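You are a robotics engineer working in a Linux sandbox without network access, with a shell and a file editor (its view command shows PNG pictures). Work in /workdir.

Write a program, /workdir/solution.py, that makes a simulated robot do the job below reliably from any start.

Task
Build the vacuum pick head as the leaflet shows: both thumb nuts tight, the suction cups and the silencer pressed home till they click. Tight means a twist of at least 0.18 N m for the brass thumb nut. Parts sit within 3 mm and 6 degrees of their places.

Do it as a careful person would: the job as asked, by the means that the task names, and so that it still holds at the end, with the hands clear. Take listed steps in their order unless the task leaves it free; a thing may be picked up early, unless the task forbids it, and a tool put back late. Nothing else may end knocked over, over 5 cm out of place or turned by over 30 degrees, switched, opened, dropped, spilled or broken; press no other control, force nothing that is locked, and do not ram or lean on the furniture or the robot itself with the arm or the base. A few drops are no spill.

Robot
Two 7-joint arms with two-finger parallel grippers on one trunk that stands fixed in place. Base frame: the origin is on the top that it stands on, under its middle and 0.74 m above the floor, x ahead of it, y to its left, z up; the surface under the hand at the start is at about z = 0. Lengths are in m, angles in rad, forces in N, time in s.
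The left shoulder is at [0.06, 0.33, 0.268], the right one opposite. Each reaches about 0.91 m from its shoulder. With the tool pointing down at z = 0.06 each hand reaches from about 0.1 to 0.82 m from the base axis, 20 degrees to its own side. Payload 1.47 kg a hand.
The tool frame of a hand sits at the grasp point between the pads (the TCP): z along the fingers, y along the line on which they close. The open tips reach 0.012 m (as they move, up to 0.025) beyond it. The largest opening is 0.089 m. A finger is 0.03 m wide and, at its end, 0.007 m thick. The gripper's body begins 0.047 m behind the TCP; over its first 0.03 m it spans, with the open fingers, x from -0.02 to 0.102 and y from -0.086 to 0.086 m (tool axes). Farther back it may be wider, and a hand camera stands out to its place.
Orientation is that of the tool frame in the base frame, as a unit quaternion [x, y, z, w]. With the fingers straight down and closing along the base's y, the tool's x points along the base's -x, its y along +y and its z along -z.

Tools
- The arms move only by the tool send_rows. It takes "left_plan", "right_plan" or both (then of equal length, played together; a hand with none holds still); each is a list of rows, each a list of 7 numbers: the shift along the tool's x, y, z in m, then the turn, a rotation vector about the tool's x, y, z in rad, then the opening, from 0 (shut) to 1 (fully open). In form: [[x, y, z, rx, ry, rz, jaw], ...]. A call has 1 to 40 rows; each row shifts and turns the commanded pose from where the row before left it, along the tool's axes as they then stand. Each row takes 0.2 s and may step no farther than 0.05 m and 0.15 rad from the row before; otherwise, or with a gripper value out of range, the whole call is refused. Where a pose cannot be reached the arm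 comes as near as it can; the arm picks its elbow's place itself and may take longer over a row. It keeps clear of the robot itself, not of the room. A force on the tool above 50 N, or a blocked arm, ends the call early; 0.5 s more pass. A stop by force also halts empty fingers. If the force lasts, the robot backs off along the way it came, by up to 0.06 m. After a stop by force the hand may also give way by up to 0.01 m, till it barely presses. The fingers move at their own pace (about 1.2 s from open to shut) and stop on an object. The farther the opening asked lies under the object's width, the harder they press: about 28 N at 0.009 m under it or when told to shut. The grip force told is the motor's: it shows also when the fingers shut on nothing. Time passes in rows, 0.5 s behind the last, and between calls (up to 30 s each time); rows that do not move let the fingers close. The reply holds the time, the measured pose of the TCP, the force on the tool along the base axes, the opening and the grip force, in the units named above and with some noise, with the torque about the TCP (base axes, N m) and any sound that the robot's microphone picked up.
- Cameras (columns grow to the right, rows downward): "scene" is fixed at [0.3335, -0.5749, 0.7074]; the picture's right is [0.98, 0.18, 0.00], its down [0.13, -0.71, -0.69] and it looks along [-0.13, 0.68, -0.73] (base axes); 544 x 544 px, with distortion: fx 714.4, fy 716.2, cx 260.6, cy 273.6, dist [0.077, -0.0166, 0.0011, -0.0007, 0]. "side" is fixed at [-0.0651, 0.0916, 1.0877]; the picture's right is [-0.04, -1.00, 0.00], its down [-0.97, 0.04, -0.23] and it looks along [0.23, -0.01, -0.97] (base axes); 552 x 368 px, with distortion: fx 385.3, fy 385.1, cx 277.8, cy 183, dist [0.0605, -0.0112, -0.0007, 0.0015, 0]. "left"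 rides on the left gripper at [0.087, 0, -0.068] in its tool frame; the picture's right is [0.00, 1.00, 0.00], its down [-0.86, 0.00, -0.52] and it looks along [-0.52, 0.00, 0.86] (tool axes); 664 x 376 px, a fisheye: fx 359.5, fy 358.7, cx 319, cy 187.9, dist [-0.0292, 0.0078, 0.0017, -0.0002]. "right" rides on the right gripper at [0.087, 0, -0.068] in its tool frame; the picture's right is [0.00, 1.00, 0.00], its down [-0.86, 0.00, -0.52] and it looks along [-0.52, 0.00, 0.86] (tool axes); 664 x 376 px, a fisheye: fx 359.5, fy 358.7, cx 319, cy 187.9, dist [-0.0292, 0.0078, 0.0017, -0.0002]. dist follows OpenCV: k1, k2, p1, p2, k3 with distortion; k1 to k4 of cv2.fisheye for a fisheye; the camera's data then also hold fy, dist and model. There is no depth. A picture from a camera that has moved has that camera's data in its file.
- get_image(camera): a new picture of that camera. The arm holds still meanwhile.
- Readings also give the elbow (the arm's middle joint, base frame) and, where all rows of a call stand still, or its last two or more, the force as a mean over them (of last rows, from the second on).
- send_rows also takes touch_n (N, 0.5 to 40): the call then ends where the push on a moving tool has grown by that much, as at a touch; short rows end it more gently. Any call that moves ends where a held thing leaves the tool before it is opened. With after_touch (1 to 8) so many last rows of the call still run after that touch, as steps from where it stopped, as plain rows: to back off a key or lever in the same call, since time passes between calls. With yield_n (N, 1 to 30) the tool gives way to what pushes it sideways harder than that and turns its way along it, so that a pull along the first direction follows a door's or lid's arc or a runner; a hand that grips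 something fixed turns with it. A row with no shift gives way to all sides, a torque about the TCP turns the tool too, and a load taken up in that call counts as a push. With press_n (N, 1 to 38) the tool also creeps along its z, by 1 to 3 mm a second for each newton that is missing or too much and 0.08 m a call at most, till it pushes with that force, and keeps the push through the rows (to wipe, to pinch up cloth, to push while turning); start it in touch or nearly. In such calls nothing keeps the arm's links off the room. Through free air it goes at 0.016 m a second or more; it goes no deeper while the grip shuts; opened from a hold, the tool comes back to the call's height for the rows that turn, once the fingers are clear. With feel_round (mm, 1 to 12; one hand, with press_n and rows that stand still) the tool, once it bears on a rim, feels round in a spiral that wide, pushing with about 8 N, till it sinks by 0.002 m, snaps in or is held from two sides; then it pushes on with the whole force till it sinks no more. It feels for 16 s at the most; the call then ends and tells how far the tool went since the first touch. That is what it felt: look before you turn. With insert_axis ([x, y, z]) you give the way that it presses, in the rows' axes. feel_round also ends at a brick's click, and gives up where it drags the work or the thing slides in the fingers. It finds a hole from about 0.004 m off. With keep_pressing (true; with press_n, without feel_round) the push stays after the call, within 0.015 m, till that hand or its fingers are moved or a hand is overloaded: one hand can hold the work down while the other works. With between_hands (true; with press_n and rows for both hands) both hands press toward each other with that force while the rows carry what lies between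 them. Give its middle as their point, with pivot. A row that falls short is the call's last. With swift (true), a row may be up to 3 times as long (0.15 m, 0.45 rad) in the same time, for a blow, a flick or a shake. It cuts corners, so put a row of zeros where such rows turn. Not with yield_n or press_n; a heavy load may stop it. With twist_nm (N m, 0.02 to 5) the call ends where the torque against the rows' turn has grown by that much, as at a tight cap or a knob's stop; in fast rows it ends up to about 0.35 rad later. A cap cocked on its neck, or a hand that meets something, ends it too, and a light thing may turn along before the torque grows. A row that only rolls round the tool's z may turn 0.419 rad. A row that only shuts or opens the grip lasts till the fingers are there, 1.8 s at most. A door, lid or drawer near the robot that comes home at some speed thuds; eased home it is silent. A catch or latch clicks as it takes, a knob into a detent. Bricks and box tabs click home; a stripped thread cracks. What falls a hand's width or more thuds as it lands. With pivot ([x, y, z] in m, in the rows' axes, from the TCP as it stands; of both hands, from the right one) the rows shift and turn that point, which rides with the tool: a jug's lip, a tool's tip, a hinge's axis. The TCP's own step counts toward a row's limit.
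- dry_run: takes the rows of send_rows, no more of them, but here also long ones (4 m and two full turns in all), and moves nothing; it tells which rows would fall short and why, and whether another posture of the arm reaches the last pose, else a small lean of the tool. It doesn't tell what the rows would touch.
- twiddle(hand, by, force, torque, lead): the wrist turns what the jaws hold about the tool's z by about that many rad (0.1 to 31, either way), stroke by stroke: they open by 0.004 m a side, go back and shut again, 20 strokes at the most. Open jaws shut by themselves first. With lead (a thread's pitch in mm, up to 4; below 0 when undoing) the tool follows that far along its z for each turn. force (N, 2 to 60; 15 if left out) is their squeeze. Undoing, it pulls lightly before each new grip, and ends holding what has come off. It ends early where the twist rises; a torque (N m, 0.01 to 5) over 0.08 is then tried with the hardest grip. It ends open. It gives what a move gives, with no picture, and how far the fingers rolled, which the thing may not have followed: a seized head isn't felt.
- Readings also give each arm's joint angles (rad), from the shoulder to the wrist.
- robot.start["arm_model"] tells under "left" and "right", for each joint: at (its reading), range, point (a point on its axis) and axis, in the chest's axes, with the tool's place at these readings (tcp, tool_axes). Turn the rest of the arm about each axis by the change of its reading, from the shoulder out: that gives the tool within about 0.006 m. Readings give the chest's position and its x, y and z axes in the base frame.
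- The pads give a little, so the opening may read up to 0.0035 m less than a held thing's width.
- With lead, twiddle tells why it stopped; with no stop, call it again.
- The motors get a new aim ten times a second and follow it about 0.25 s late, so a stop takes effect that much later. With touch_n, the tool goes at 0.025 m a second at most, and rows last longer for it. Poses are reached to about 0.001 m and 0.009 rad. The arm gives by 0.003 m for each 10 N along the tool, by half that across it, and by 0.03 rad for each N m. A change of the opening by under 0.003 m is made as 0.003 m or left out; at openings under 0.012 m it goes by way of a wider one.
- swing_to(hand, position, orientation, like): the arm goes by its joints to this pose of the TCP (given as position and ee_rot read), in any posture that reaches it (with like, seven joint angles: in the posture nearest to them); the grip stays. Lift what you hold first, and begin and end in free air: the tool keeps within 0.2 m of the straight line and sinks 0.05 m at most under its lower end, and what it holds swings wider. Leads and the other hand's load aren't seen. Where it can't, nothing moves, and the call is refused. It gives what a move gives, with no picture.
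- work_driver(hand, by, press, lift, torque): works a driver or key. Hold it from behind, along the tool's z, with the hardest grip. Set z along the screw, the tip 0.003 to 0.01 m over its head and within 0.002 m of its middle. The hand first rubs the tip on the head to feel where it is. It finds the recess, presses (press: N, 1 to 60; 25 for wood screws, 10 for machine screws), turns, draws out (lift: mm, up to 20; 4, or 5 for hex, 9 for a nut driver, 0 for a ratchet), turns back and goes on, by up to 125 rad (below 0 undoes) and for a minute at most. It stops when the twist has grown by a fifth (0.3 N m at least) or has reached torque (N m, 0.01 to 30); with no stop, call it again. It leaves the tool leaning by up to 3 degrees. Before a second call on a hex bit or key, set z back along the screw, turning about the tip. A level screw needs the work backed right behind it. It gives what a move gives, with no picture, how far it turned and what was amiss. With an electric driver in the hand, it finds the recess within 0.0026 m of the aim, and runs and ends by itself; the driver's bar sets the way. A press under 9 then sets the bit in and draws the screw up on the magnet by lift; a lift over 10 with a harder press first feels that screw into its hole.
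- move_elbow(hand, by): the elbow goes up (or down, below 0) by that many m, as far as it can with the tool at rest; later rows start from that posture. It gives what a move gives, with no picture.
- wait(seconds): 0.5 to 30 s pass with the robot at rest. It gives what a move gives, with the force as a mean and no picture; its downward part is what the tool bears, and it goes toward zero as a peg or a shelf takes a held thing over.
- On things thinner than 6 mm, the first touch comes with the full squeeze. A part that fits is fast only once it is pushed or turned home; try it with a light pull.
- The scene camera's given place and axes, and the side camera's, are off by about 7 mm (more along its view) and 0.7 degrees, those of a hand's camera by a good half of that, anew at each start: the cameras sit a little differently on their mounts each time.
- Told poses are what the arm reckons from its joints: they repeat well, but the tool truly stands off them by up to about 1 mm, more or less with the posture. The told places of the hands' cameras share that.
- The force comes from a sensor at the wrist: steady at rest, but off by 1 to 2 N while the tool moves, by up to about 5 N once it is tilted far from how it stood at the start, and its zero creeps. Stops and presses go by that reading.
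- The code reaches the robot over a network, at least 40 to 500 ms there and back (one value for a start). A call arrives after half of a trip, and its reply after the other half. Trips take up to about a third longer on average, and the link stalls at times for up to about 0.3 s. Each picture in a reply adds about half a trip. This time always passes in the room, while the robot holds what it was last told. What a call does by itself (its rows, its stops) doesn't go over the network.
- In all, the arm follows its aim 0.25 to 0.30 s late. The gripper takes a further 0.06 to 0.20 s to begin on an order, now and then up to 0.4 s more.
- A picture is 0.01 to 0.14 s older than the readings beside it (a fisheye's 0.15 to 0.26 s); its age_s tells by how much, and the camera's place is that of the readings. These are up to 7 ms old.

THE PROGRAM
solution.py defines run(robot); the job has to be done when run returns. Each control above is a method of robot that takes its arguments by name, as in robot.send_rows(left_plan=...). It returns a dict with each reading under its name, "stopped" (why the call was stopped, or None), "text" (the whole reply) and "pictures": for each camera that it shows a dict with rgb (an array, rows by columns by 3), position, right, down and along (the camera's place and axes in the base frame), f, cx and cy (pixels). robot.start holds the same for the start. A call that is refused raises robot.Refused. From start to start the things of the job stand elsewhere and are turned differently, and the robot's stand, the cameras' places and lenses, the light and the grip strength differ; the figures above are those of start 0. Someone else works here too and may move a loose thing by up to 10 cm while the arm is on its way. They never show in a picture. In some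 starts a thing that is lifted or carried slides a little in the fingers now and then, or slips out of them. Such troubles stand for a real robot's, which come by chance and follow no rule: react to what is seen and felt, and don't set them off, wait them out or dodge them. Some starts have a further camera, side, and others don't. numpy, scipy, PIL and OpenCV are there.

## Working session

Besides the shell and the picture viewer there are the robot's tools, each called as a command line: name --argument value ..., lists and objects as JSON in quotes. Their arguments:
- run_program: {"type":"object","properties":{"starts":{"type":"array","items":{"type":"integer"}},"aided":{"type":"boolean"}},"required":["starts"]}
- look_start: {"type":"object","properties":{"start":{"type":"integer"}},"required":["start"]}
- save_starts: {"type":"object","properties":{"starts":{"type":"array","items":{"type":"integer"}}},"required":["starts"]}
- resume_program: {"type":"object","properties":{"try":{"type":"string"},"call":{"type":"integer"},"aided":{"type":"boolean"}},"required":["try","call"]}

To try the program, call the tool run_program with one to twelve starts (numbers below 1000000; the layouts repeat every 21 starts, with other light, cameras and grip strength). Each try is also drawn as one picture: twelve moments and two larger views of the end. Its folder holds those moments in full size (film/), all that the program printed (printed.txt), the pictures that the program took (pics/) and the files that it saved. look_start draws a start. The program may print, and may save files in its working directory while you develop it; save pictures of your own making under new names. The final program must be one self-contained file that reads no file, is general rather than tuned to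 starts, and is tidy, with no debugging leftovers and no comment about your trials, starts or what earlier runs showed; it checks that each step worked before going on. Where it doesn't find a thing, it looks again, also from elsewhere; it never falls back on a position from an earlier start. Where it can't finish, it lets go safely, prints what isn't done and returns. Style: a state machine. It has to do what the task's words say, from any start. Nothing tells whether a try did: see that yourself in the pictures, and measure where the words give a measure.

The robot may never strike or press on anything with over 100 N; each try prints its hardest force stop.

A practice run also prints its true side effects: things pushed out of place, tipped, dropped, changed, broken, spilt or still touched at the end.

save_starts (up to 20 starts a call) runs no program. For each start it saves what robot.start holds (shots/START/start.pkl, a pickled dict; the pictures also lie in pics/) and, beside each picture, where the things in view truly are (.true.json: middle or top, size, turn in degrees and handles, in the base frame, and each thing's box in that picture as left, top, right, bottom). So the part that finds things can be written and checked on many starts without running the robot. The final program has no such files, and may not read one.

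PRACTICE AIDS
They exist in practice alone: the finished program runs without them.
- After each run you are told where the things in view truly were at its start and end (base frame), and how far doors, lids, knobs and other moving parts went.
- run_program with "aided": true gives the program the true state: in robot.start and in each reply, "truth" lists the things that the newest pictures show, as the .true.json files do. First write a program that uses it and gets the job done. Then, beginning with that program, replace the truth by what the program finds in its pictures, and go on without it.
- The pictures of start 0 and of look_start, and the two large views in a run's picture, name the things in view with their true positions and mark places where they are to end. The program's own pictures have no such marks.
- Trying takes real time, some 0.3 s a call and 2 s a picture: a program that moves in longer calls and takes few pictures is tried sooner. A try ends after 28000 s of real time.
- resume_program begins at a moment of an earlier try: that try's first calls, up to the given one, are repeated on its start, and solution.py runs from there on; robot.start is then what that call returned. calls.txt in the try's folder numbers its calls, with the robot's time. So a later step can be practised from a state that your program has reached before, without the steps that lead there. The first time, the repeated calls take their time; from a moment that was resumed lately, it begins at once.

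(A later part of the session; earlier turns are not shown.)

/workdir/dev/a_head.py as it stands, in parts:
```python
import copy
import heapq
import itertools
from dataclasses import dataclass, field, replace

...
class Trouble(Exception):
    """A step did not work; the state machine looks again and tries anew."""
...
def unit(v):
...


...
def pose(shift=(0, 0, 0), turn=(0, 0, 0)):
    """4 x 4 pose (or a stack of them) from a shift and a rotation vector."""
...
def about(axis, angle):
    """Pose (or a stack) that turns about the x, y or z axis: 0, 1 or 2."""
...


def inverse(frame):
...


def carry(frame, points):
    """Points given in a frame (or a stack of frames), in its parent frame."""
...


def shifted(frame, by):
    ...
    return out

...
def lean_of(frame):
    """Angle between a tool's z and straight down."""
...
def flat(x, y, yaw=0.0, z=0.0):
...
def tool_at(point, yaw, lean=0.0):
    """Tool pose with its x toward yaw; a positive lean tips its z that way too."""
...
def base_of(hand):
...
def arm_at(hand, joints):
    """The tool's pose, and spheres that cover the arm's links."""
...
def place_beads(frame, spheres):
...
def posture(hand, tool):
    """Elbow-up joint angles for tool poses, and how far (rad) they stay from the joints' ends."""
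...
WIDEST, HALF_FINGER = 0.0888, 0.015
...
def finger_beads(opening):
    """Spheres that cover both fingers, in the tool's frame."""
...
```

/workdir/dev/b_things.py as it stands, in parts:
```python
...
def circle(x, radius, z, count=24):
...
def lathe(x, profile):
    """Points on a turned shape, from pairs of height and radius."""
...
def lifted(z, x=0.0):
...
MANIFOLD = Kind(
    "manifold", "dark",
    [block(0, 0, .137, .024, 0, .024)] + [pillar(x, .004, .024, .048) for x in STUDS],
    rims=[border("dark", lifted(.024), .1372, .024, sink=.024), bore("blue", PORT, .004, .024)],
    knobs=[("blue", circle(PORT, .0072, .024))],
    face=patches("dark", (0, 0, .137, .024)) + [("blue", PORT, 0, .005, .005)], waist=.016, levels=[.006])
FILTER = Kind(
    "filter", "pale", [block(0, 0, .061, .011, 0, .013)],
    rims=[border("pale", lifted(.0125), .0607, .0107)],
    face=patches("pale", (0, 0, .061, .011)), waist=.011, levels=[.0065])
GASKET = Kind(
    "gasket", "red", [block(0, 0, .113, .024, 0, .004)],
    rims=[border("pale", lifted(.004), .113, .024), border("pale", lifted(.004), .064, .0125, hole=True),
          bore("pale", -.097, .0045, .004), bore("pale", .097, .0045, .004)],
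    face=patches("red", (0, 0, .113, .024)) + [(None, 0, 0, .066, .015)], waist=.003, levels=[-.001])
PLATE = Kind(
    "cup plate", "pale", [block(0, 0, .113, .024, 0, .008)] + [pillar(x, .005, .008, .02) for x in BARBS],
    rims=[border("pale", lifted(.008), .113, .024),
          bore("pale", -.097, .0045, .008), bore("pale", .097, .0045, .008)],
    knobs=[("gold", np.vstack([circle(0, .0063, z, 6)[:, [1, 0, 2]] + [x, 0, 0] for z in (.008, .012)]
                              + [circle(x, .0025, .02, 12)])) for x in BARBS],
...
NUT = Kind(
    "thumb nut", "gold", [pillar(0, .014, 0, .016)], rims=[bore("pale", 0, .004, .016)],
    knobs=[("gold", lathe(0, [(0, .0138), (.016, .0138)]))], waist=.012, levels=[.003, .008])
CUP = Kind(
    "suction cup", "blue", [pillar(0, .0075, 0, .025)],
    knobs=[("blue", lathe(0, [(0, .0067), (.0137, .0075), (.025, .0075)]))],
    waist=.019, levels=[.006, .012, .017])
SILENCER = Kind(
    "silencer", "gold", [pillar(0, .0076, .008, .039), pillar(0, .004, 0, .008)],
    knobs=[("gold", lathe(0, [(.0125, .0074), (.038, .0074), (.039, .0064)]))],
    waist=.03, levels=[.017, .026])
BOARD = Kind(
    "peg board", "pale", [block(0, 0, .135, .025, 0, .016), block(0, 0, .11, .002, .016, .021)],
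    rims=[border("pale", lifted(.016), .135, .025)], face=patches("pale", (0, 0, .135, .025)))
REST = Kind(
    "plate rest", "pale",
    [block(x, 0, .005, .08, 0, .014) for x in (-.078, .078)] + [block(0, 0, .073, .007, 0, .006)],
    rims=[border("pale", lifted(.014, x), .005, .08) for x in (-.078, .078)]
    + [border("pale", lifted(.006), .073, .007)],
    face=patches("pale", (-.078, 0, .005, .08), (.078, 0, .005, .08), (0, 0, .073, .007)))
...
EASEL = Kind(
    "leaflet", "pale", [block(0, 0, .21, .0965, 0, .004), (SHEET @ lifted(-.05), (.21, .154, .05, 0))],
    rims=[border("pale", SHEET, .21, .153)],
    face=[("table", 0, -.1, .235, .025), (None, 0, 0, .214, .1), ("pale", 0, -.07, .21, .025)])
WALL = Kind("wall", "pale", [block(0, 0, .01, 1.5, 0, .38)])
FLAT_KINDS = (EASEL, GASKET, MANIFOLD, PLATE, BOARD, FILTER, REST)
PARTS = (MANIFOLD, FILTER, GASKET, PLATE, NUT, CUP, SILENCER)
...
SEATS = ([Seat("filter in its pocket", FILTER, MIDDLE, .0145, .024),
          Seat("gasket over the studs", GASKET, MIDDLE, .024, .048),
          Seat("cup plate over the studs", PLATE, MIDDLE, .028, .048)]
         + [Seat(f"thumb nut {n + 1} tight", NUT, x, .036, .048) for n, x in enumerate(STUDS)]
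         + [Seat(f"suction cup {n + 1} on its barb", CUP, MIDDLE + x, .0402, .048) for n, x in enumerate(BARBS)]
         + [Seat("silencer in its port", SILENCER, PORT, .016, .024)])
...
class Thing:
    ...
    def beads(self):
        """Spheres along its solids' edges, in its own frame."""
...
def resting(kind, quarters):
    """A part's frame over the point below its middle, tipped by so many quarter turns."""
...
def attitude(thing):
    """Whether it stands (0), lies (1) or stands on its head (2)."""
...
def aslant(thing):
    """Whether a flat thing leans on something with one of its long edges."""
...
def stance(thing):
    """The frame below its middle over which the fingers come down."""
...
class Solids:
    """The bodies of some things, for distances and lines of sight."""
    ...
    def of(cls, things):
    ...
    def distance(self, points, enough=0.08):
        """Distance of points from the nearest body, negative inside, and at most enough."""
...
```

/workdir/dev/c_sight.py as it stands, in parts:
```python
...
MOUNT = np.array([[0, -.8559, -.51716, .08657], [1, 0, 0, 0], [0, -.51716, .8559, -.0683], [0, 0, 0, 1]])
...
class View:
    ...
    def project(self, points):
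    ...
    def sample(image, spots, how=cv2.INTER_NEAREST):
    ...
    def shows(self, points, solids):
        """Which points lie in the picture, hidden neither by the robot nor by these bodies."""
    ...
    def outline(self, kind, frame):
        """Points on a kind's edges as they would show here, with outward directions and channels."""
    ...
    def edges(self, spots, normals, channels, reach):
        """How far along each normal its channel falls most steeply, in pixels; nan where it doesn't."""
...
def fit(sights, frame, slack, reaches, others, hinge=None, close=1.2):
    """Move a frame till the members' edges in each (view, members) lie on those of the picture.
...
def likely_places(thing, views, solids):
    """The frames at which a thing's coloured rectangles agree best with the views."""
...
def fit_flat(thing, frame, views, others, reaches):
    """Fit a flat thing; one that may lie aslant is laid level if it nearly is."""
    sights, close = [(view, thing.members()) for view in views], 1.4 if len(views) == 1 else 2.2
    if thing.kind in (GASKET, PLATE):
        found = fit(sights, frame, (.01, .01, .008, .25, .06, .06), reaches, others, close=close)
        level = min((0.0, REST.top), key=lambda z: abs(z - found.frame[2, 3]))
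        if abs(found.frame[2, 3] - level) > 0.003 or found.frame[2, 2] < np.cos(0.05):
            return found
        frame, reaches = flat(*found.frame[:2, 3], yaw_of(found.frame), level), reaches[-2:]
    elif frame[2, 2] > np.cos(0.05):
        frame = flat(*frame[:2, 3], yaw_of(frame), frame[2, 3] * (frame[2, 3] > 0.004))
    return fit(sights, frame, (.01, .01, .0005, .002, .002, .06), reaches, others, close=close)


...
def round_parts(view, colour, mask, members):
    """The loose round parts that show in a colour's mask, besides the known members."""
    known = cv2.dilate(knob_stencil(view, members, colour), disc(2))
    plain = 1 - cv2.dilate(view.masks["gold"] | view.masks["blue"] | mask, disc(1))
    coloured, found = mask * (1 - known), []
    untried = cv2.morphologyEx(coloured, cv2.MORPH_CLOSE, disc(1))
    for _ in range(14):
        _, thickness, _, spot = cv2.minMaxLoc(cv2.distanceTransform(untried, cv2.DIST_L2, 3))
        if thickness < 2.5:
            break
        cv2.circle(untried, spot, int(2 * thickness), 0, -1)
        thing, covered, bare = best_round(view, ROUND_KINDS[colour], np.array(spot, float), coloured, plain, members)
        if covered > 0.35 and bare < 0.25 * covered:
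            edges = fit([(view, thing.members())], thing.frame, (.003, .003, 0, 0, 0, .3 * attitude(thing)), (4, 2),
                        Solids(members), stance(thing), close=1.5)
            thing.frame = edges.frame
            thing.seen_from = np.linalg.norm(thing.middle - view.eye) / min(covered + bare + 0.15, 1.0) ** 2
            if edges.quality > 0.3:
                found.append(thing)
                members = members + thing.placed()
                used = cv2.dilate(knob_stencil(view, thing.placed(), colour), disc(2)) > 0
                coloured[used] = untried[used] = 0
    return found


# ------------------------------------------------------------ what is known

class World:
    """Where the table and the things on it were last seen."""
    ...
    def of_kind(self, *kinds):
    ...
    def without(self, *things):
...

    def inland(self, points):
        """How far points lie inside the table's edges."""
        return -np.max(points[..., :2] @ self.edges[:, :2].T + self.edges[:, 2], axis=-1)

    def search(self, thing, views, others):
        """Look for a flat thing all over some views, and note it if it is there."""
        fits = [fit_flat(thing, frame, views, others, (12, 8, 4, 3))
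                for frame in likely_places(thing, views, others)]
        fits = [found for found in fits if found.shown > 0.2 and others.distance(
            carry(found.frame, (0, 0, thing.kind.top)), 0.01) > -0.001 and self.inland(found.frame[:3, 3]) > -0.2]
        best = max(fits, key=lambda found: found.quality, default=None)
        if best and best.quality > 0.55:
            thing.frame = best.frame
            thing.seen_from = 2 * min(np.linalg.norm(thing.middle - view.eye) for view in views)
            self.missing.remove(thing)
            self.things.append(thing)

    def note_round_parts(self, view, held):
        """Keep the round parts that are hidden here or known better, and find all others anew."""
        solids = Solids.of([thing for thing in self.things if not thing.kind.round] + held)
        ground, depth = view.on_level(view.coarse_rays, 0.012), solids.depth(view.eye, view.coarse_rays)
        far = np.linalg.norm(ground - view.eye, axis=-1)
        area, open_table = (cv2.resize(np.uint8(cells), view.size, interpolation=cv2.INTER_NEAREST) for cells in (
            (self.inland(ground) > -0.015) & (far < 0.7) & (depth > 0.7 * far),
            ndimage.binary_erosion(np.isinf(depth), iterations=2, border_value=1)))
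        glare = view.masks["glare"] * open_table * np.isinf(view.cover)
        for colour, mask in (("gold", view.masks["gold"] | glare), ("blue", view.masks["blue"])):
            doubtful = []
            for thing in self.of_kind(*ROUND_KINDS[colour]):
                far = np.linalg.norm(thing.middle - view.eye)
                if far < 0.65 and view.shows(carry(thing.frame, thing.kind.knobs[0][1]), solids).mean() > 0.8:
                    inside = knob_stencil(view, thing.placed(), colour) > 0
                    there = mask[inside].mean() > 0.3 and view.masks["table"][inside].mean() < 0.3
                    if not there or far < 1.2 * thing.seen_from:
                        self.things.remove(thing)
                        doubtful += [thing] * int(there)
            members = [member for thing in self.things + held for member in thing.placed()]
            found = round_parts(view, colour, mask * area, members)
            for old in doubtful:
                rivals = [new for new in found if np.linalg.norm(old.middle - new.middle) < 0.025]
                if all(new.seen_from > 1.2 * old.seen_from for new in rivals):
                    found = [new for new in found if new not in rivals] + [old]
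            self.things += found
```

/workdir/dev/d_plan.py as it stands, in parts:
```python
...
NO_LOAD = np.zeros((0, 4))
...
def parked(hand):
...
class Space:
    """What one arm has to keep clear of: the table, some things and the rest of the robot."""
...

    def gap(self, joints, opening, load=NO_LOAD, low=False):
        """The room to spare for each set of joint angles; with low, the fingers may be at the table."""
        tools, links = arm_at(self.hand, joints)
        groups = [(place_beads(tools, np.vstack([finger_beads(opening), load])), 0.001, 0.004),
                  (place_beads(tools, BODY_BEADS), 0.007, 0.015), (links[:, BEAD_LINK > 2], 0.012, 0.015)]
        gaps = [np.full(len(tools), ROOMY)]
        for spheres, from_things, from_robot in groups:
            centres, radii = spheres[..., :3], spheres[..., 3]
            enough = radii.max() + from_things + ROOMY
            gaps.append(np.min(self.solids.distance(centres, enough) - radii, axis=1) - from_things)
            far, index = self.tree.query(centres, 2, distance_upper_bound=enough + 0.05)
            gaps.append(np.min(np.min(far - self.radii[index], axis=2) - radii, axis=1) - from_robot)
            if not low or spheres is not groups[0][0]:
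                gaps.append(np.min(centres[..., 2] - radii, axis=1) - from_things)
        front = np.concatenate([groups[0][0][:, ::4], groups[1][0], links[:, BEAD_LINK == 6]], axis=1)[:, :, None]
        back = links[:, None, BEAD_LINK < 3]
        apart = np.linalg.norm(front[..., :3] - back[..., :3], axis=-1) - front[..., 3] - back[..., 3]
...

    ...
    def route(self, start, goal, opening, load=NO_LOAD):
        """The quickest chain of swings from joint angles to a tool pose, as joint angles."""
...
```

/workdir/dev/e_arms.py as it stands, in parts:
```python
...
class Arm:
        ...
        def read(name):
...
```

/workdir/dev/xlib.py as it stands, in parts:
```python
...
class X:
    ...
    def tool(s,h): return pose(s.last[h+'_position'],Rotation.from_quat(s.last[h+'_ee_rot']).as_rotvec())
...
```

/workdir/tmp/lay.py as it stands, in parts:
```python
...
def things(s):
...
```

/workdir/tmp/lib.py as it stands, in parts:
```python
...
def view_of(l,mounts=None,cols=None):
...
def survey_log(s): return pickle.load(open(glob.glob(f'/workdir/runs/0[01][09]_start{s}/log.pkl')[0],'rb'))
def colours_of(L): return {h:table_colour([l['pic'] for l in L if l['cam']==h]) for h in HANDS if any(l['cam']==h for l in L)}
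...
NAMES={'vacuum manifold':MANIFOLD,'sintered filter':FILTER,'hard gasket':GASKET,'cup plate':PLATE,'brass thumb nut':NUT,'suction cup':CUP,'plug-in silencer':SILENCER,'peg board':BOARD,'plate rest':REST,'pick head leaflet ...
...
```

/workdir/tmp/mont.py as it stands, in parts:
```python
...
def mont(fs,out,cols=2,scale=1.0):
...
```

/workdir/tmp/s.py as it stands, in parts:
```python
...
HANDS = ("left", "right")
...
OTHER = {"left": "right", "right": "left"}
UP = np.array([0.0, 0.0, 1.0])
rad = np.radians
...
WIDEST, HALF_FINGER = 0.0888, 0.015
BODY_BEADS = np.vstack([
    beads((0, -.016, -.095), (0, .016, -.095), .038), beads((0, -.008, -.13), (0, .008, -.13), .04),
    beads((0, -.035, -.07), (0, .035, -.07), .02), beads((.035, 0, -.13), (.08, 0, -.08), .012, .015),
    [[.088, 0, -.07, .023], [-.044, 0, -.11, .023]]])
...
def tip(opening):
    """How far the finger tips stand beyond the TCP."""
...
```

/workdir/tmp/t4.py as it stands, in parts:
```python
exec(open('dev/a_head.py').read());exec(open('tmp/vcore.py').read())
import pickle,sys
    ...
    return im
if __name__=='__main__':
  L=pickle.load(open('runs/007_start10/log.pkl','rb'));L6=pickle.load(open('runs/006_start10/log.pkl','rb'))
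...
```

```bash
cd /workdir; python - <<'EOF'
p='dev/c_sight.py';s=open(p).read()
s=s.replace('''    if thing.kind in (GASKET, PLATE):
        found = fit(sights''','''    if thing.kind in (GASKET, PLATE) or (thing.kind is FILTER and frame[2, 3] > 0.004):
        found = fit(sights''')
old=s[s.index('    def search(self, thing, views, others):'):s.index('    def note_round_parts(self, view, held):')]
new='''    def lose(self, thing):
        """Note that a thing is not where its frame says."""
        self.things = self.without(thing)
        if not thing.kind.round:
            self.missing.append(thing)

    def note(self, thing, frame, distance):
        thing.frame, thing.seen_from, thing.fresh = frame, distance, True
        self.things = self.without(thing) + [thing]
        self.missing = [other for other in self.missing if other is not thing]

    def look(self, view, held):
        """Bring all this up to date with a view; held is a list of what the hand carries."""
        for thing in self.things:
            thing.fresh = False
        for thing in self.of_kind(*FLAT_KINDS):
            self.track(thing, view, Solids.of(self.without(thing) + held))
        for thing in list(self.missing):
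            self.search(thing, [view], Solids.of(self.things + held))
        self.note_round_parts(view, held)

    def track(self, thing, view, others):
        """Fit a flat thing where it was; if it has been moved, look for it all over the view."""
        spheres = place_beads(thing.frame, thing.beads())
        skin = spheres[:, :3] + spheres[:, 3:] * UP
        skin, far = skin[view.shows(skin, others)], np.linalg.norm(thing.middle - view.eye)
        if len(skin) < 0.25 * len(spheres) or far > 0.5:
            return
        found = fit_flat(thing, thing.frame, [view], others, (10, 6, 3, 2))
        if found.quality > 0.6 and found.shown > 0.2:
            if far < max(0.3, thing.seen_from) or np.abs(found.frame - thing.frame)[:2, 3].max() > 0.008:
                self.note(thing, found.frame, far)
        elif view.sample(view.masks["table"], view.project(skin)[None]).mean() > 0.6:
            self.lose(thing)
        elif far < 0.3:
            self.search(thing, [view], others)

    def search(self, thing, views, others):
        """Look for a flat thing all over some views, and note it if it is there."""
        fits = [fit_flat(thing, frame, views, others, (12, 8, 4, 3))
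                for frame in likely_places(thing, views, others)]
        fits = [found for found in fits if found.shown > 0.2 and others.distance(
            carry(found.frame, (0, 0, thing.kind.top)), 0.01) > -0.001 and self.inland(found.frame[:3, 3]) > -0.2]
        best = max(fits, key=lambda found: found.quality, default=None)
        if best and best.quality > 0.55:
            self.note(thing, best.frame, 2 * min(np.linalg.norm(best.frame[:3, 3] - view.eye) for view in views))

'''
s=s.replace(old,new)
s=s.replace('''                if all(new.seen_from > 1.2 * old.seen_from for new in rivals):
                    found = [new for new in found if new not in rivals] + [old]
            self.things += found''','''                if all(new.seen_from > max(1.2 * old.seen_from, 0.3) for new in rivals):
                    found = [new for new in found if new not in rivals] + [old]
                for new in rivals:
                    if new.kind is old.kind and new.frame[:3, 2] @ old.frame[:3, 2] < -0.7:
                        new.frame = turned_over(new)
            for thing in found:
                if thing.fresh and looks_reversed(view, thing):
                    thing.frame = turned_over(thing)
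            self.things += found''')
s=s.replace("if not there or far < 1.2 * thing.seen_from:","if not there or far < max(1.2 * thing.seen_from, 0.3):")
s=s.replace('''            if edges.quality > 0.3:
                found.append(thing)''','''            if edges.quality > 0.3:
                thing.fresh = True
                found.append(thing)''')
s=s.replace('''# ------------------------------------------------------------ what is known
''','''def turned_over(thing):
    """A round part's frame if its ends are the other way about, with the same outline."""
    middle = thing.kind.knobs[0][1][:, 2]
    middle = (middle.min() + middle.max()) / 2 if attitude(thing) == 1 else thing.kind.top / 2
    return thing.frame @ lifted(middle) @ about(0, np.pi) @ lifted(-middle)


def looks_reversed(view, thing):
    """Whether a near view shows a cup's socket, or a silencer's stem, at the other end than thought."""
    def mean(image, points):
        return view.sample(image, view.project(carry(thing.frame, points))[None], cv2.INTER_LINEAR).mean()
    if np.linalg.norm(thing.middle - view.eye) > 0.3:
        return False
    if thing.kind is SILENCER and attitude(thing) == 1:
        stem, beyond = (mean(view.masks["table"], lathe(0, [(z, .002)])) for z in (.005, .046))
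        return stem > beyond + 0.3
    if thing.kind is CUP:
        eye = unit(carry(inverse(thing.frame) , view.eye))
        end, blue = CUP.top * (eye[2] > 0), np.ascontiguousarray(view.rgb[..., 2])
        shade = mean(blue, circle(0, .001, end)) / mean(blue, circle(0, .005, end))
        return abs(eye[2]) > 0.4 and (shade < 0.7 if end else shade > 0.9)
    return False


# ------------------------------------------------------------ what is known
''')
open(p,'w').write(s)

p='dev/d_plan.py';s=open(p).read()
s=s.replace('''    def gap(self, joints, opening, load=NO_LOAD, low=False):''','''    def room(self, points, enough):
        """Distance of points from the things and from the rest of the robot."""
        far, index = self.tree.query(points, 2, distance_upper_bound=enough + 0.05)
        return np.minimum(self.solids.distance(points, enough), np.min(far - self.radii[index], axis=-1))

    def gap(self, joints, opening, load=NO_LOAD, low=False):''')
s+='''

# --------------------------------------------------------- planning errands

YAWS = rad(np.arange(0, 360, 15))
HALF_TURNS = about(2, [0, np.pi])
LEANS = rad([0, 15, -15, 30, -30, 45, 60])
RISE, BACK = 0.045, 0.04  # the hand hovers so far above its work, and so far back along the fingers
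SPOTS = np.dstack(np.mgrid[-0.1:0.62:0.02, -0.84:0.85:0.02, 0:1][:, :, :, 0]).reshape(-1, 3)


def withdrawn(tool, rise=RISE, back=BACK):
    return shifted(tool @ lifted(-back), rise * UP)


def lowest_corner(tool, width):
    """Height of the lowest corner of fingers that are shut on a width."""
    x, y, z, height = np.moveaxis(tool[..., 2, :], -1, 0)
    return height + tip(width) * z - HALF_FINGER * abs(x) - (width / 2 + 0.007) * abs(y)


def grasp(kind, lean, x, level):
    """The tool's pose over a stance, with the fingers' lowest corner at x and at a level."""
    return tool_at((x, 0, level), 0, lean) @ pose((np.copysign(HALF_FINGER, lean), 0, -tip(kind.width)))


def centred_grasp(kind, lean, shift, level, waist):
    rise, slope = max(waist - level, 0.002), np.tan(abs(lean)) + 1e-9
    ahead = min(rise / slope, 2 * HALF_FINGER / np.cos(lean) - rise * slope)
    return grasp(kind, lean, shift - np.copysign(1, lean) * (ahead - rise * slope) / 2, level)


def grasps(thing):
    """The ways to take a thing, the best first: a cost, an opening and the tool's pose over its stance."""
    kind, quarters = thing.kind, attitude(thing) * thing.kind.round
    levels, waist = ([0.001], kind.width / 2) if quarters == 1 else (kind.levels, kind.waist)
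    shifts = [0] if kind.round else [0, 0.028, -0.028]
    out = [(2 * abs(lean) + 0.4 * n + 15 * abs(shift), centred_grasp(kind, lean, shift, level, waist))
           for lean in LEANS for n, level in enumerate(levels) for shift in shifts]
    if quarters:
        tipping = grasp(kind, rad(60), kind.top / 2 - 0.0165, 0.001)
        out.append((0.0, resting(kind, quarters) @ inverse(resting(kind, 1)) @ tipping))
    return sorted(((cost + toll, kind.width + play, tool) for cost, tool in out
                   for toll, play in ((0, 0.016), (0.6, 0.007))), key=lambda way: way[0])


def spread(frames, costs, count, apart):
    """The indices of the cheapest frames that differ from each other."""
    costs, out = np.array(costs, float), []
    while len(out) < count and np.isfinite(costs).any():
        out.append(np.argmin(costs))
        unlike = (frames - frames[out[-1]])[:, :2] * [0.1, 0, 0, 1]
        costs[np.linalg.norm(unlike, axis=(1, 2)) < apart] = np.inf
    return out


@dataclass
class Errand:
    """One part to be taken by one hand to its seat or, with no seat, to a free spot."""
    hand: str
    thing: Thing
    opening: float
    pick: np.ndarray            # the tool's pose as it grips
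    hold: np.ndarray            # the part's frame in the tool's
    target: np.ndarray = None   # the part's frame where it is left
    seat: Seat = None
    cost: float = 0.0

    @property
    def place(self):
        return self.target @ inverse(self.hold)


class Planner:
    """Chooses errands and places to look from, by what is known of the table."""

    def __init__(self, world):
        self.world, self.arm = world, None
        self.failures = []  # hands and tool poses that have let it down

    def space(self, hand, things):
        walls = [Thing(WALL, flat(easel.middle[0] + np.copysign(0.135, easel.middle[0]), 0))
                 for easel in self.world.of_kind(EASEL)]
        return Space(hand, things + walls, posture(OTHER[hand], parked(OTHER[hand]))[0])

    def toll(self, space, tools, opening, way=((0, 0),), load=NO_LOAD):
        """What it costs to bring the hand to each pose by a way of rises and retreats; inf if it can't."""
        costs, snug = np.zeros(len(tools)), np.zeros(len(tools))
        for rise, back in way:
            live = np.flatnonzero(np.isfinite(costs))
            joints, room = posture(space.hand, withdrawn(tools[live], rise, back))
            costs[live[room <= 0]] = np.inf
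            live, joints, room = live[room > 0], joints[room > 0], room[room > 0]
            if not len(live):
                return costs
            gap = space.gap(joints, opening, load, low=True)
            snug[live] = np.max([snug[live], 1.5 - 375 * gap, 0.3 - 20 * gap, 1 - 4 * room], axis=0)
            costs[live[gap < 0]] = np.inf
        if space.hand == self.arm.hand:
            costs[live] += 0.2 * np.minimum(np.abs(joints - self.arm.joints).max(axis=1) ** 0.5 * 2, 4)
        else:
            costs += 1.5
        for hand, failed in self.failures:
            unlike = np.linalg.norm((tools - failed)[:, :3] * [0.07, 0, 0.07, 1], axis=(1, 2))
            costs += 3.0 * (hand == space.hand) * np.maximum(1 - unlike / 0.06, 0)
        overhang = -self.world.inland(place_beads(tools, BODY_BEADS)).min(axis=1)
        return costs + snug + 20 * np.maximum(overhang, 0)

    def work_toll(self, space, tools, kind, opening):
        """The same for poses in which the fingers take or leave a part."""
        costs = np.where(lowest_corner(tools, kind.width) > -0.0015, 0.0, np.inf)
        live = np.isfinite(costs)
        if live.any():
            way = [(0, 0), (0, BACK / 2), (0, BACK), (RISE, 0), (RISE, BACK)]
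            costs[live] = self.toll(space, tools[live], opening, way, finger_beads(kind.width))
        return costs

    def picks(self, thing, hand, opening, over):
        """Errands that take a thing in one grasp: the best, or one for each hold that comes of it."""
        spins = about(2, YAWS) if thing.kind.round and attitude(thing) != 1 else HALF_TURNS
        tools = stance(thing) @ spins @ over
        tools = shifted(tools, np.maximum(0.0006 - lowest_corner(tools, thing.kind.width), 0)[:, None] * UP)
        holds = inverse(tools) @ thing.frame
        if (Solids([(thing.kind, holds[0])]).distance(BODY_BEADS[:, :3]) - BODY_BEADS[:, 3]).min() < 0.004:
            return []
        costs = self.work_toll(self.space(hand, self.world.without(thing)), tools, thing.kind, opening)
        return [Errand(hand, thing, opening, tools[n], holds[n], cost=costs[n])
                for n in np.argsort(costs)[:2 if spins is HALF_TURNS else 1] if np.isfinite(costs[n])]

    def deliver(self, errand, targets, costs, seat):
        """An errand completed by the cheapest target that its hold allows."""
        tools = targets @ inverse(errand.hold)
        if seat:
            tools = shifted(tools, np.maximum(.0265 - lowest_corner(tools, seat.kind.width), 0)[:, None] * UP)
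            costs = costs + np.where(lean_of(tools) < (0.06 if seat.kind is NUT else 0.6), 0, np.inf)
        space = self.space(errand.hand, self.world.without(errand.thing))
        costs = np.array(costs, float)
        live = np.isfinite(costs)
        costs[live] += self.work_toll(space, tools[live], errand.thing.kind, errand.opening)
        best = np.argmin(costs)
        return replace(errand, target=targets[best], seat=seat, cost=errand.cost + costs[best])

    def errand(self, thing, targets, costs, seat=None):
        """The cheapest errand that brings a thing to one of some targets, or None."""
        best, limit = None, np.inf
        for cost, opening, over in grasps(thing) if len(targets) else []:
            if cost + costs.min() + 0.5 > limit:
                break
            for hand in HANDS:
                for pick in self.picks(thing, hand, opening, over):
                    errand = self.deliver(replace(pick, cost=pick.cost + cost), targets, costs, seat)
                    if errand.cost < limit:
                        best, limit = errand, errand.cost
        return best

    def seat_targets(self, seat, manifold):
        targets = manifold @ seat.place @ (about(2, YAWS) if seat.kind.round else HALF_TURNS)
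        return targets, np.zeros(len(targets))

    def ease(self, hand, points):
        """How freely an upright hand works at some points of the table, from 0 (not at all) to 1."""
        space = self.space(hand, self.world.of_kind(EASEL))
        radius = np.linalg.norm(points[..., :2] - base_of(hand), axis=-1)
        room = np.minimum(*(space.room(points * [1, 1, 0] + z * UP, 0.13) for z in (0.12, 0.22)))
        return np.clip(np.min([(radius - .21) / .06, (.71 - radius) / .1, (room - .05) / .08], axis=0), 0, 1)

    def takers(self, seat, frames):
        """For each hand, its ease at a seat of a manifold in these frames."""
        return np.array([self.ease(hand, carry(frames, (seat.x, 0, 0))) for hand in HANDS])

    def clearance(self, kind, frames, things):
        """The free room round a kind in each of some frames on the table."""
        half = max(kind.half_length - kind.width / 2, 0)
        points = carry(frames, beads((-half, 0, 0.008), (half, 0, 0.008), 0, 0.035)[:, :3])
        room = np.minimum(self.space(HANDS[0], things).room(points, 0.08), self.world.inland(points) - 0.02)
        return room.min(axis=-1) - kind.width / 2

    def free_targets(self, thing, wanted, reserved=()):
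        """Frames on free table, with costs, where the hands with the wanted weights can go on with a part."""
        kind, eases = thing.kind, np.array([self.ease(hand, SPOTS) for hand in HANDS])
        givers = np.array([self.ease(hand, thing.middle) + 0.1 for hand in HANDS]) ** 0.5
        worth = np.max(eases * np.reshape(wanted, (2, 1)), axis=0) * np.max(eases * givers[:, None], axis=0)
        yaws = YAWS[:1] if kind.round else YAWS[:12]
        frames = shifted(np.tile(about(2, yaws), (np.sum(worth > 0), 1, 1)), np.repeat(SPOTS[worth > 0], len(yaws), 0))
        room = self.clearance(kind, frames, self.world.without(thing) + list(reserved))
        costs = (np.where(room > 0.006, 0, np.inf) + 40 * np.maximum(0.04 - room, 0)
                 - np.log(np.repeat(worth[worth > 0], len(yaws)))
                 + 2 * np.linalg.norm(frames[:, :3, 3] - thing.middle, axis=1))
        chosen = spread(frames, costs, 6, 0.07)
        spins = about(2, YAWS) if kind.round else HALF_TURNS
        frames = (frames[chosen, None] @ spins).reshape(-1, 4, 4)
        costs = np.repeat(costs[chosen], len(spins))
        if not kind.round:
            return frames @ (inverse(stance(thing)) @ thing.frame if aslant(thing) else np.eye(4)), costs
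        targets, prices = [frames], [costs]
        if attitude(thing) and len(frames):
            lying = frames @ resting(kind, 1)
            tipping = frames @ HALF_TURNS[1] @ grasps(Thing(kind, lying[0]))[0][2]
            onward = np.min([self.work_toll(self.space(hand, self.world.without(thing)), tipping, kind,
                                            kind.width + 0.016) for hand in HANDS], axis=0)
            targets += [lying, frames @ resting(kind, 2)][:attitude(thing)]
            prices += [costs + onward + 4, costs + 12][:attitude(thing)]
        return np.vstack(targets), np.concatenate(prices)
'''
open(p,'w').write(s)
EOF
```

```text
(no output)
```

```bash
cd /workdir; python - <<'EOF'
p='dev/d_plan.py';s=open(p).read()
s=s.replace('''def centred_grasp(kind''','''def tipping_grasp(kind):
    """The grasp on a lying part with which its far end can be stood on the table."""
    return grasp(kind, rad(60), kind.top / 2 - 0.0165, 0.001)


def centred_grasp(kind''')
s=s.replace('''        tipping = grasp(kind, rad(60), kind.top / 2 - 0.0165, 0.001)
        out.append((0.0, resting(kind, quarters) @ inverse(resting(kind, 1)) @ tipping))
''','''        out.append((0.0, resting(kind, quarters) @ inverse(resting(kind, 1)) @ tipping_grasp(kind)))
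''')
s=s[:s.index('    def deliver(self, errand')]
s=s.replace('''        self.failures = []  # hands and tool poses that have let it down
''','''        self.failures = []  # hands and tool poses that have let it down
        self.bed = None     # the manifold's frame, once that has been found fit for the work
''')
s=s.replace('''    def work_toll(self, space, tools, kind, opening):
        """The same for poses in which the fingers take or leave a part."""
        costs = np.where(lowest_corner(tools, kind.width) > -0.0015, 0.0, np.inf)
        live = np.isfinite(costs)
''','''    def work_toll(self, space, tools, kind, opening, seat=None):
        """The same for poses in which the fingers take or leave a part, on a seat or elsewhere."""
        costs, live = np.full(len(tools), np.inf), lowest_corner(tools, kind.width) > -0.0015
        if seat:
            tools = above(tools, kind, MANIFOLD.top + 0.002)
            live &= lean_of(tools) < (0.06 if kind is NUT else 0.6)
''')
s=s.replace('''        tools = stance(thing) @ spins @ over
        tools = shifted(tools, np.maximum(0.0006 - lowest_corner(tools, thing.kind.width), 0)[:, None] * UP)
''','''        tools = above(stance(thing) @ spins @ over, thing.kind, 0.0006)
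''')
s=s.replace('''def grasp(kind, lean, x, level):''','''def above(tool, kind, level):
    """A tool pose, raised if need be till the fingers that hold a kind are above a level."""
    return shifted(tool, np.maximum(level - lowest_corner(tool, kind.width), 0)[..., None] * UP)


def grasp(kind, lean, x, level):''')
s=s.replace('''def spread(frames, costs, count, apart):''','''def spins_of(kind):
    return about(2, YAWS) if kind.round else HALF_TURNS


def frames_at(points, yaws):
    return shifted(np.tile(about(2, yaws), (len(points), 1, 1)), np.repeat(points, len(yaws), axis=0))


def apart(thing, other):
    spheres = place_beads(other.frame, other.beads())
    return np.min(Solids.of([thing]).distance(spheres[:, :3]) - spheres[:, 3])


def spread(frames, costs, count, step):''')
s=s.replace("costs[np.linalg.norm(unlike, axis=(1, 2)) < apart] = np.inf","costs[np.linalg.norm(unlike, axis=(1, 2)) < step] = np.inf")
s=s.replace('''        spins = about(2, YAWS) if thing.kind.round and attitude(thing) != 1 else HALF_TURNS
''','''        spins = HALF_TURNS if attitude(thing) == 1 else spins_of(thing.kind)
''')
s+='''    def deliver(self, errand, targets, costs, seat=None):
        """An errand completed by the cheapest of some targets; its cost is inf if its hold allows none."""
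        if not len(targets):
            return replace(errand, cost=np.inf)
        space = self.space(errand.hand, self.world.without(errand.thing))
        costs = costs + self.work_toll(space, targets @ inverse(errand.hold), errand.thing.kind, errand.opening, seat)
        return replace(errand, target=targets[np.argmin(costs)], seat=seat, cost=errand.cost + costs.min())

    def errand(self, thing, offer, seat=None):
        """The cheapest errand that brings a thing to a target that is on offer for its hand, or None."""
        best, limit, offer = None, np.inf, functools.cache(offer)
        for cost, opening, over in grasps(thing):
            for hand in sorted(HANDS, key=lambda hand: hand != self.arm.hand):
                least = cost + (0.5 if hand == self.arm.hand else 3.0)
                for pick in self.picks(thing, hand, opening, over) if least < limit else []:
                    if cost + pick.cost + np.min(offer(hand)[1], initial=np.inf) < limit:
                        errand = self.deliver(replace(pick, cost=cost + pick.cost), *offer(hand), seat)
                        if errand.cost < limit:
                            best, limit = errand, errand.cost
        return best

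    def ease(self, hand, points):
        """How freely an upright hand works at some points of the table, from 0 (not at all) to 1."""
        space = self.space(hand, self.world.of_kind(EASEL))
        radius = np.linalg.norm(points[..., :2] - base_of(hand), axis=-1)
        room = np.minimum(*(space.room(points * [1, 1, 0] + z * UP, 0.13) for z in (0.12, 0.22)))
        return np.clip(np.min([(radius - .21) / .06, (.71 - radius) / .1, (room - .05) / .08], axis=0), 0, 1)

    def clearance(self, kind, frames, things):
        """The free room round a kind in each of some frames on the table."""
        half = kind.half_length - kind.width / 2
        points = carry(frames, beads((-half, 0, 0.008), (half, 0, 0.008), 0, 0.035)[:, :3])
        room = np.minimum(self.space(HANDS[0], things).room(points, 0.08), self.world.inland(points) - 0.02)
        return room.min(axis=-1) - kind.width / 2

    def free_targets(self, thing, hand, bed):
        """Frames with costs where a hand may leave a part, handy for its seat on a manifold in the frame bed."""
        kind, others = thing.kind, self.world.without(thing)
        place = carry(bed, (next((seat.x for seat in SEATS if seat.kind is kind), 0), 0, 0))
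        worth = self.ease(hand, SPOTS) * np.max(
            [self.ease(taker, SPOTS) * (self.ease(taker, place) + 0.01) for taker in HANDS], axis=0)
        yaws = YAWS[:1 if kind.round else 12]
        frames, worth = frames_at(SPOTS[worth > 0], yaws), np.repeat(worth[worth > 0], len(yaws))
        room = self.clearance(kind, frames, others + [Thing(MANIFOLD, bed)] * (kind is not MANIFOLD))
        costs = (np.where(room > 0.006, 40 * np.maximum(0.04 - room, 0), np.inf) - np.log(worth)
                 + 2 * np.linalg.norm(frames[:, :3, 3] - thing.middle, axis=1))
        chosen = spread(frames, costs, 6, 0.07)
        frames = (frames[chosen, None] @ spins_of(kind)).reshape(-1, 4, 4)
        costs = np.repeat(costs[chosen], len(spins_of(kind)))
        if aslant(thing):
            return shifted(frames @ inverse(stance(thing)) @ thing.frame, 0 * UP), costs
        if not attitude(thing):
            return frames, costs
        tools = frames @ HALF_TURNS[1] @ tipping_grasp(kind)
        onward = np.min([self.work_toll(self.space(taker, others), tools, kind, kind.width + 0.016)
                         for taker in HANDS], axis=0)
        return (np.vstack([frames @ resting(kind, quarters) for quarters in range(attitude(thing) + 1)]),
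                np.concatenate([costs, costs + onward + 4, costs + 14][:attitude(thing) + 1]))

    def put_aside(self, thing, bed):
        """An errand that takes a part to a free spot, or else makes room round it; None if there is none."""
        near = sorted(self.world.loose(thing), key=lambda other: apart(thing, other))
        for part in self.riders(thing) or [thing] + [other for other in near if apart(thing, other) < 0.05]:
            errand = not self.riders(part) and self.errand(part, lambda hand: self.free_targets(part, hand, bed))
            if errand:
                return errand
        return None

    def riders(self, thing):
        return [other for other in self.world.loose(thing)
                if other.middle[2] > thing.middle[2] + 0.004 and apart(thing, other) < 0.002]

    def beds(self, manifold, seats):
        """Frames in which the manifold could be worked on, with costs; its present one may be among them."""
        loose = self.world.loose(manifold)
        fixed = self.world.without(manifold, *loose)
        frames = frames_at(SPOTS[np.max([self.ease(hand, SPOTS) for hand in HANDS], axis=0) > 0], YAWS)
        room = self.clearance(MANIFOLD, frames, fixed)
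        frames, room = np.vstack([manifold.frame[None], frames[room > 0.008]]), np.r_[1, room[room > 0.008]]
        eases = {x: np.array([self.ease(hand, carry(frames, (x, 0, 0))) for hand in HANDS])
                 for x in {0.0} | {seat.x for seat in seats}}

        def handling(thing, x):
            radii = np.linalg.norm(thing.middle[:2] - [base_of(hand) for hand in HANDS], axis=1)
            handed_over = 4.0 * (abs(radii - 0.46) > 0.28)[:, None]
            return np.min(np.where(eases[x] > 0, 1.5 * (1 - eases[x]), np.inf) + handed_over, axis=0)

        costs = 4 + handling(manifold, 0.0) + 2 * np.linalg.norm(frames[:, :3, 3] - manifold.middle, axis=1)
        costs += 60 * np.maximum(0.035 - room, 0)
        for thing in loose:
            spheres = place_beads(thing.frame, thing.beads())[::3 if thing.kind is GASKET else 1]
            local = np.abs((spheres[:, :3] - frames[:, None, :3, 3]) @ frames[:, :3, :2]) - [.137, .024]
            room = np.min(np.linalg.norm(np.maximum(local, 0), axis=-1) - spheres[:, 3], axis=1)
            costs += np.where(room < 0.012, 4.5, 50 * np.maximum(0.035 - room, 0))
        costs[0] = 0
        for seat in seats:
            parts = self.world.of_kind(seat.kind) or [manifold]
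            costs += handling(parts[SEATS.index(seat) % len(parts)], seat.x)
        return [(frames[n], costs[n]) for n in spread(frames, costs, 12, 0.05)
                if self.workable(frames[n], seats, fixed)]

    def workable(self, frame, seats, things):
        """Whether some hand can put a part on each of these seats of a manifold in this frame."""
        for seat in seats:
            built = Thing(MANIFOLD, frame, fitted={done: done.home for done in SEATS[:SEATS.index(seat)]})
            _, opening, over = grasps(Thing(seat.kind, np.eye(4)))[0]
            tools = frame @ seat.place @ spins_of(seat.kind) @ over
            if all(np.isinf(self.work_toll(self.space(hand, things + [built]), tools, seat.kind, opening, seat).min())
                   for hand in HANDS):
                return False
        return True

    def bedding(self, manifold, seats):
        """The next errand toward a good place for the manifold, or None if it lies in one."""
        if self.bed is not None and np.abs(self.bed - manifold.frame).max() < 0.03:
            return None
        beds = self.beds(manifold, seats)
        for frame, _ in beds:
            if np.array_equal(frame, manifold.frame):
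                self.bed = frame
                return None
            in_way = [thing for thing in self.world.loose(manifold) if apart(Thing(MANIFOLD, frame), thing) < 0.012]
            in_way += self.riders(manifold)
            errand = (self.put_aside(in_way[0], frame) if in_way
                      else self.errand(manifold, lambda hand: (frame[None], np.zeros(1))))
            if errand:
                return errand
        errand = beds and self.put_aside(manifold, beds[0][0])
        if not errand:
            raise Trouble("there is no way to bring the manifold to a place fit for the work")
        return errand

    def toward(self, seat, manifold):
        """The next errand toward filling a seat."""
        targets = manifold.frame @ seat.place @ spins_of(seat.kind)
        parts = sorted(self.world.of_kind(seat.kind), key=lambda part: np.linalg.norm(part.middle - self.arm.tool[:3, 3]))
        errands = []
        for part in [] if self.riders(manifold) else parts:
            if not (attitude(part) or aslant(part) or self.riders(part)):
                errands += filter(None, [self.errand(part, lambda hand: (targets, np.zeros(len(targets))), seat)])
            if errands and errands[-1].hand == self.arm.hand and errands[-1].cost < 4:
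                break
        if errands:
            return min(errands, key=lambda errand: errand.cost)
        for part in self.riders(manifold) or parts:
            errand = self.put_aside(part, manifold.frame)
            if errand:
                return errand
        raise Trouble(f"there is no way to bring a {seat.kind.name} to its seat")

    def vantage(self, point, distance):
        """A hand and a tool pose from which its camera has a clear view of a point; None if there is none."""
        tools = np.vstack([tool_at(point, YAWS, lean) @ lifted(-distance) for lean in rad([0, 20, -20, 40])])
        eyes, solids = carry(tools, MOUNT[:3, 3]), Solids.of(self.world.of_kind(EASEL, MANIFOLD))
        costs = []
        for hand in HANDS:
            space = self.space(hand, self.world.things)
            sight = np.linspace(eyes, 0.8 * point + 0.2 * eyes, 8)
            hidden = np.minimum(space.room(sight, 0.02), solids.distance(sight)).min(axis=0) < 0.005
            costs.append(self.toll(space, tools, WIDEST) + np.where(hidden, np.inf, 2 * lean_of(tools)))
        hand, best = np.unravel_index(np.argmin(costs), np.shape(costs))
        return (HANDS[hand], tools[best]) if np.isfinite(costs[hand][best]) else None
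'''
s=s.replace("return shifted(frames @ inverse(stance(thing)) @ thing.frame, 0 * UP), costs","return frames @ inverse(stance(thing)) @ thing.frame, costs")
s=s.replace('''        eyes, solids = carry(tools, MOUNT[:3, 3]), Solids.of(self.world.of_kind(EASEL, MANIFOLD))
        costs = []
        for hand in HANDS:
            space = self.space(hand, self.world.things)
            sight = np.linspace(eyes, 0.8 * point + 0.2 * eyes, 8)
            hidden = np.minimum(space.room(sight, 0.02), solids.distance(sight)).min(axis=0) < 0.005
''','''        eyes, costs = carry(tools, MOUNT[:3, 3]), []
        for hand in HANDS:
            space = self.space(hand, self.world.things)
            hidden = space.room(np.linspace(eyes, 0.8 * point + 0.2 * eyes, 8), 0.02).min(axis=0) < 0.005
''')
open(p,'w').write(s)
p='dev/a_head.py';s=open(p).read()
s=s.replace("import copy\nimport heapq","import copy\nimport enum\nimport functools\nimport heapq")
open(p,'w').write(s)
p='dev/c_sight.py';s=open(p).read()
s=s.replace('''    def inland(self, points):''','''    def loose(self, *besides):
        """The parts other than the manifold."""
        return [thing for thing in self.without(*besides) if thing.kind in PARTS[1:]]

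    def inland(self, points):''')
open(p,'w').write(s)
EOF
cat > tmp/t20.py <<'EOF'
# dump surveyed worlds
exec(open('tmp/lib.py').read())
M=pickle.load(open('tmp/mounts.pkl','rb'));out={}
for s in map(int,sys.argv[2:]):
    L=survey_log(s);C=colours_of(L);V=[view_of(l,M[s],C) for l in L];w=World(V)
    out[s]=dict(edges=w.edges,things=[(t.kind.name,t.frame,t.seen_from) for t in w.things],hand=L[-1]['cam'],joints=L[-1]['read'][L[-1]['cam']+'_joint angles'])
pickle.dump(out,open(sys.argv[1],'wb'))
EOF
export OMP_NUM_THREADS=1; python tmp/t20.py tmp/w0.pkl $(seq 21 31) & python tmp/t20.py tmp/w1.pkl $(seq 32 41); wait
```

```text
(no output)
```

```bash
cd /workdir; cat > tmp/t21.py <<'EOF'
exec(open('tmp/lib.py').read())
W={**pickle.load(open('tmp/w0.pkl','rb')),**pickle.load(open('tmp/w1.pkl','rb'))}
K={k.name:k for k in NAMES.values()}
class A: pass
def world_of(s):
    w=World.__new__(World);w.edges=W[s]['edges'];w.missing=[];w.things=[Thing(K[n],f,d) for n,f,d in W[s]['things']];return w
def drawmap(w,title,marks=()):
    S=370;im=np.full((330,660,3),(70,110,70),np.uint8);P=lambda p:(int(330-p[1]*S),int(250-p[0]*S))
    yy,xx=np.mgrid[:330,:660];im[w.inland(np.dstack([(250-yy)/S,(330-xx)/S]))<0]=40
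    for y in(0.33,-0.33): cv2.circle(im,P((0.06,y)),int(0.063*S),(230,230,230),-1)
    col={FILTER:(200,230,240),GASKET:(0,0,255),PLATE:(160,160,160),NUT:(0,140,200),CUP:(255,100,0),SILENCER:(0,255,255),EASEL:(255,200,255),BOARD:(255,255,255),REST:(200,200,100),MANIFOLD:(0,0,0)}
    for t in sorted(w.things,key=lambda t:t.middle[2]):
        for pl,(hx,hy,hz,c) in t.kind.solids[:3 if t.kind is REST else 1]:
            cv2.fillPoly(im,[np.array([P(p) for p in carry(t.frame@pl,[(hx,hy,0),(hx,-hy,0),(-hx,-hy,0),(-hx,hy,0)])])],col[t.kind])
    for a,b,k in marks:
        cv2.arrowedLine(im,P(a[:3,3]),P(b[:3,3]),(255,0,255),1,tipLength=.05)
        if not k.round: cv2.polylines(im,[np.array([P(p) for p in carry(b,np.array([(1,1,0),(1,-1,0),(-1,-1,0),(-1,1,0)])*[k.half_length,k.width/2,0])])],True,col[k],2)
    cv2.putText(im,title,(5,15),0,.5,(255,255,255),1);return im
def sim(s,verbose=False):
    w=world_of(s);p=Planner(w);arms={h:A() for h in HANDS}
    for h,a in arms.items(): a.hand=h;a.tool=parked(h);a.joints=posture(h,a.tool)[0]
    a=p.arm=arms[W[s]['hand']];a.joints=np.array(W[s]['joints']);a.tool=arm_at(a.hand,a.joints)[0]
    out=[];sw=0;marks=[];t0=time.time();man=w.of_kind(MANIFOLD)[0];w0=world_of(s)
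    def go(a,T,op,load=NO_LOAD,gone=()):
        nonlocal sw
        way=p.space(a.hand,w.without(*gone)).route(a.joints,T,op,load);sw+=len(way);a.joints=way[-1];a.tool=T
    try:
        for n in range(30):
            todo=[x for x in SEATS if x not in man.fitted]
            if not todo: break
            if not w.of_kind(todo[0].kind): out.append('NO '+todo[0].kind.name);man.fitted[todo[0]]=todo[0].home;continue
            t=time.time();e=p.bedding(man,todo) or p.toward(todo[0],man);t=time.time()-t
            if e.hand!=p.arm.hand: go(p.arm,parked(p.arm.hand),.03);p.arm=arms[e.hand]
            a=p.arm;go(a,withdrawn(e.pick),e.opening)
            go(a,withdrawn(e.place),e.thing.kind.width,place_beads(e.hold,e.thing.beads()),[e.thing])
            l=np.degrees(np.arcsin(e.pick[2,0]))
            out.append(f"{e.hand[0].upper()}{e.thing.kind.name.split()[-1][:3]}{'' if e.seat else '*'}{'' if abs(l)<3 else '@%.0f'%l}{'n' if e.opening-e.thing.kind.width<.01 else ''}"+(f":{e.cost:.0f}" if e.cost>4.5 else ''))
            if verbose: print(out[-1],e.cost,e.pick[:3,3].round(3),e.target[:3,3].round(3),round(t,2))
            if e.seat: w.things.remove(e.thing);man.fitted[e.seat]=e.seat.home
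            else: marks.append((e.thing.frame,e.target,e.thing.kind));e.thing.frame=e.target;e.thing.frame=stance(e.thing) if aslant(e.thing) else e.target
    except Trouble as t: out.append('TROUBLE '+str(t))
    print(s%21,f'{time.time()-t0:.0f}s n={len(out)} sw={sw}',' '.join(out));return drawmap(w0,str(s%21),marks)
if __name__=='__main__':
    S=[int(a)+21 for a in sys.argv[2:]];ims=[sim(s,len(S)==1) for s in S];mont(ims,sys.argv[1],3)
EOF
export OMP_NUM_THREADS=1; python tmp/t21.py tmp/m.png 0
```

```text
Lman*@-15 2.9626008648196622 [0.16  0.203 0.031] [0.24 0.14 0.  ] 4.87
Lfil@-30 2.943817040348561 [0.091 0.158 0.035] [0.261 0.152 0.015] 4.94
Lgas@-15 2.256353858905677 [0.145 0.509 0.037] [0.261 0.152 0.024] 0.44
Lpla* 1.9831940472786669 [0.282 0.418 0.023] [0.42  0.46  0.007] 0.71
Lpla 1.5909040760483675 [0.42  0.46  0.023] [0.261 0.152 0.028] 0.69
Lnut 1.1049616330998249 [ 0.331 -0.019  0.032] [0.345 0.201 0.036] 0.29
Lnut*@45 4.2307905703387725 [0.079 0.048 0.03 ] [ 0.16 -0.1   0.  ] 2.49
Lnut 1.50635788458836 [ 0.16  -0.1    0.027] [0.177 0.104 0.036] 0.48
Lcup@-15 1.5196083410956378 [0.287 0.266 0.033] [0.305 0.177 0.04 ] 0.56
0 17s n=10 sw=19 Lman*@-15 Lfil@-30 Lgas@-15 Lpla* Lpla Lnut Lnut*@45 Lnut Lcup@-15 TROUBLE there is no free way for the arm
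```

```bash
cd /workdir; cat > tmp/t22.py <<'EOF'
import sys;sys.argv=sys.argv[:1]+['tmp/m.png']+sys.argv[1:]
src=open('tmp/t21.py').read().split("if __name__")[0];exec(src)
old=Space.route
def route(s,start,goal,opening,load=NO_LOAD):
    try: return old(s,start,goal,opening,load)
    except Trouble:
        q=posture(s.hand,goal);print(s.hand,'start',start.round(2),arm_at(s.hand,start)[0][:3,3].round(3),s.gap(start[None],opening,load),'goal',q[0].round(2),q[1],goal[:3,3].round(3),s.gap(q[0][None],opening,load),len(load));raise
Space.route=route
import cProfile,pstats
pr=cProfile.Profile();pr.enable()
for a in sys.argv[2:]: sim(int(a)+21)
pr.disable();pstats.Stats(pr).sort_stats('cumtime').print_stats(22)
EOF
export OMP_NUM_THREADS=1; python tmp/t22.py 0 | cut -c1-200 | grep -v "^$"
```

```text
left start [ 0.78 -0.57  0.    2.79 -0.32  0.95 -1.38] [0.295 0.167 0.157] [0.02] goal [ 2.06 -0.53  0.    2.86 -0.02  1.33 -0.03] 0.27526119564197726 [-0.002  0.203  0.114] [0.01823165] 0
0 20s n=10 sw=19 Lman*@-15 Lfil@-30 Lgas@-15 Lpla* Lpla Lnut Lnut*@45 Lnut Lcup@-15 TROUBLE there is no free way for the arm
         12016225 function calls (12016203 primitive calls) in 20.138 seconds
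   Ordered by: cumulative time
   List reduced from 316 to 22 due to restriction <22>
   ncalls  tottime  percall  cumtime  percall filename:lineno(function)
        1    0.001    0.001   20.140   20.140 <string>:19(sim)
      670    0.013    0.000   16.292    0.024 <string>:1210(work_toll)
      638    0.104    0.000   16.214    0.025 <string>:1187(toll)
     2603    1.607    0.001   13.245    0.005 <string>:1018(gap)
       10    0.000    0.000   10.941    1.094 <string>:1344(bedding)
        2    0.051    0.025   10.283    5.141 <string>:1304(beds)
       24    0.007    0.000    9.363    0.390 <string>:1333(workable)
     8312    6.412    0.001    9.242    0.001 <string>:459(distance)
       11    0.005    0.000    9.067    0.824 <string>:1240(errand)
      532    0.005    0.000    9.005    0.017 <string>:1339(<genexpr>)
      269    0.000    0.000    9.005    0.033 {built-in method builtins.all}
        9    0.000    0.000    8.444    0.938 <string>:1364(toward)
      294    0.013    0.000    5.729    0.019 <string>:1221(picks)
     3440    1.321    0.000    4.061    0.001 <string>:159(posture)
      115    0.002    0.000    3.165    0.028 <string>:1232(deliver)
        2    0.000    0.000    2.492    1.246 <string>:1291(put_aside)
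   515890    2.185    0.000    2.185    0.000 {method 'reduce' of 'numpy.ufunc' objects}
      749    0.009    0.000    1.626    0.002 <string>:1182(space)
     3475    0.061    0.000    1.545    0.000 <string>:147(arm_at)
    76984    0.647    0.000    1.189    0.000 <string>:39(pose)
   211716    0.886    0.000    1.184    0.000 <string>:59(carry)
```

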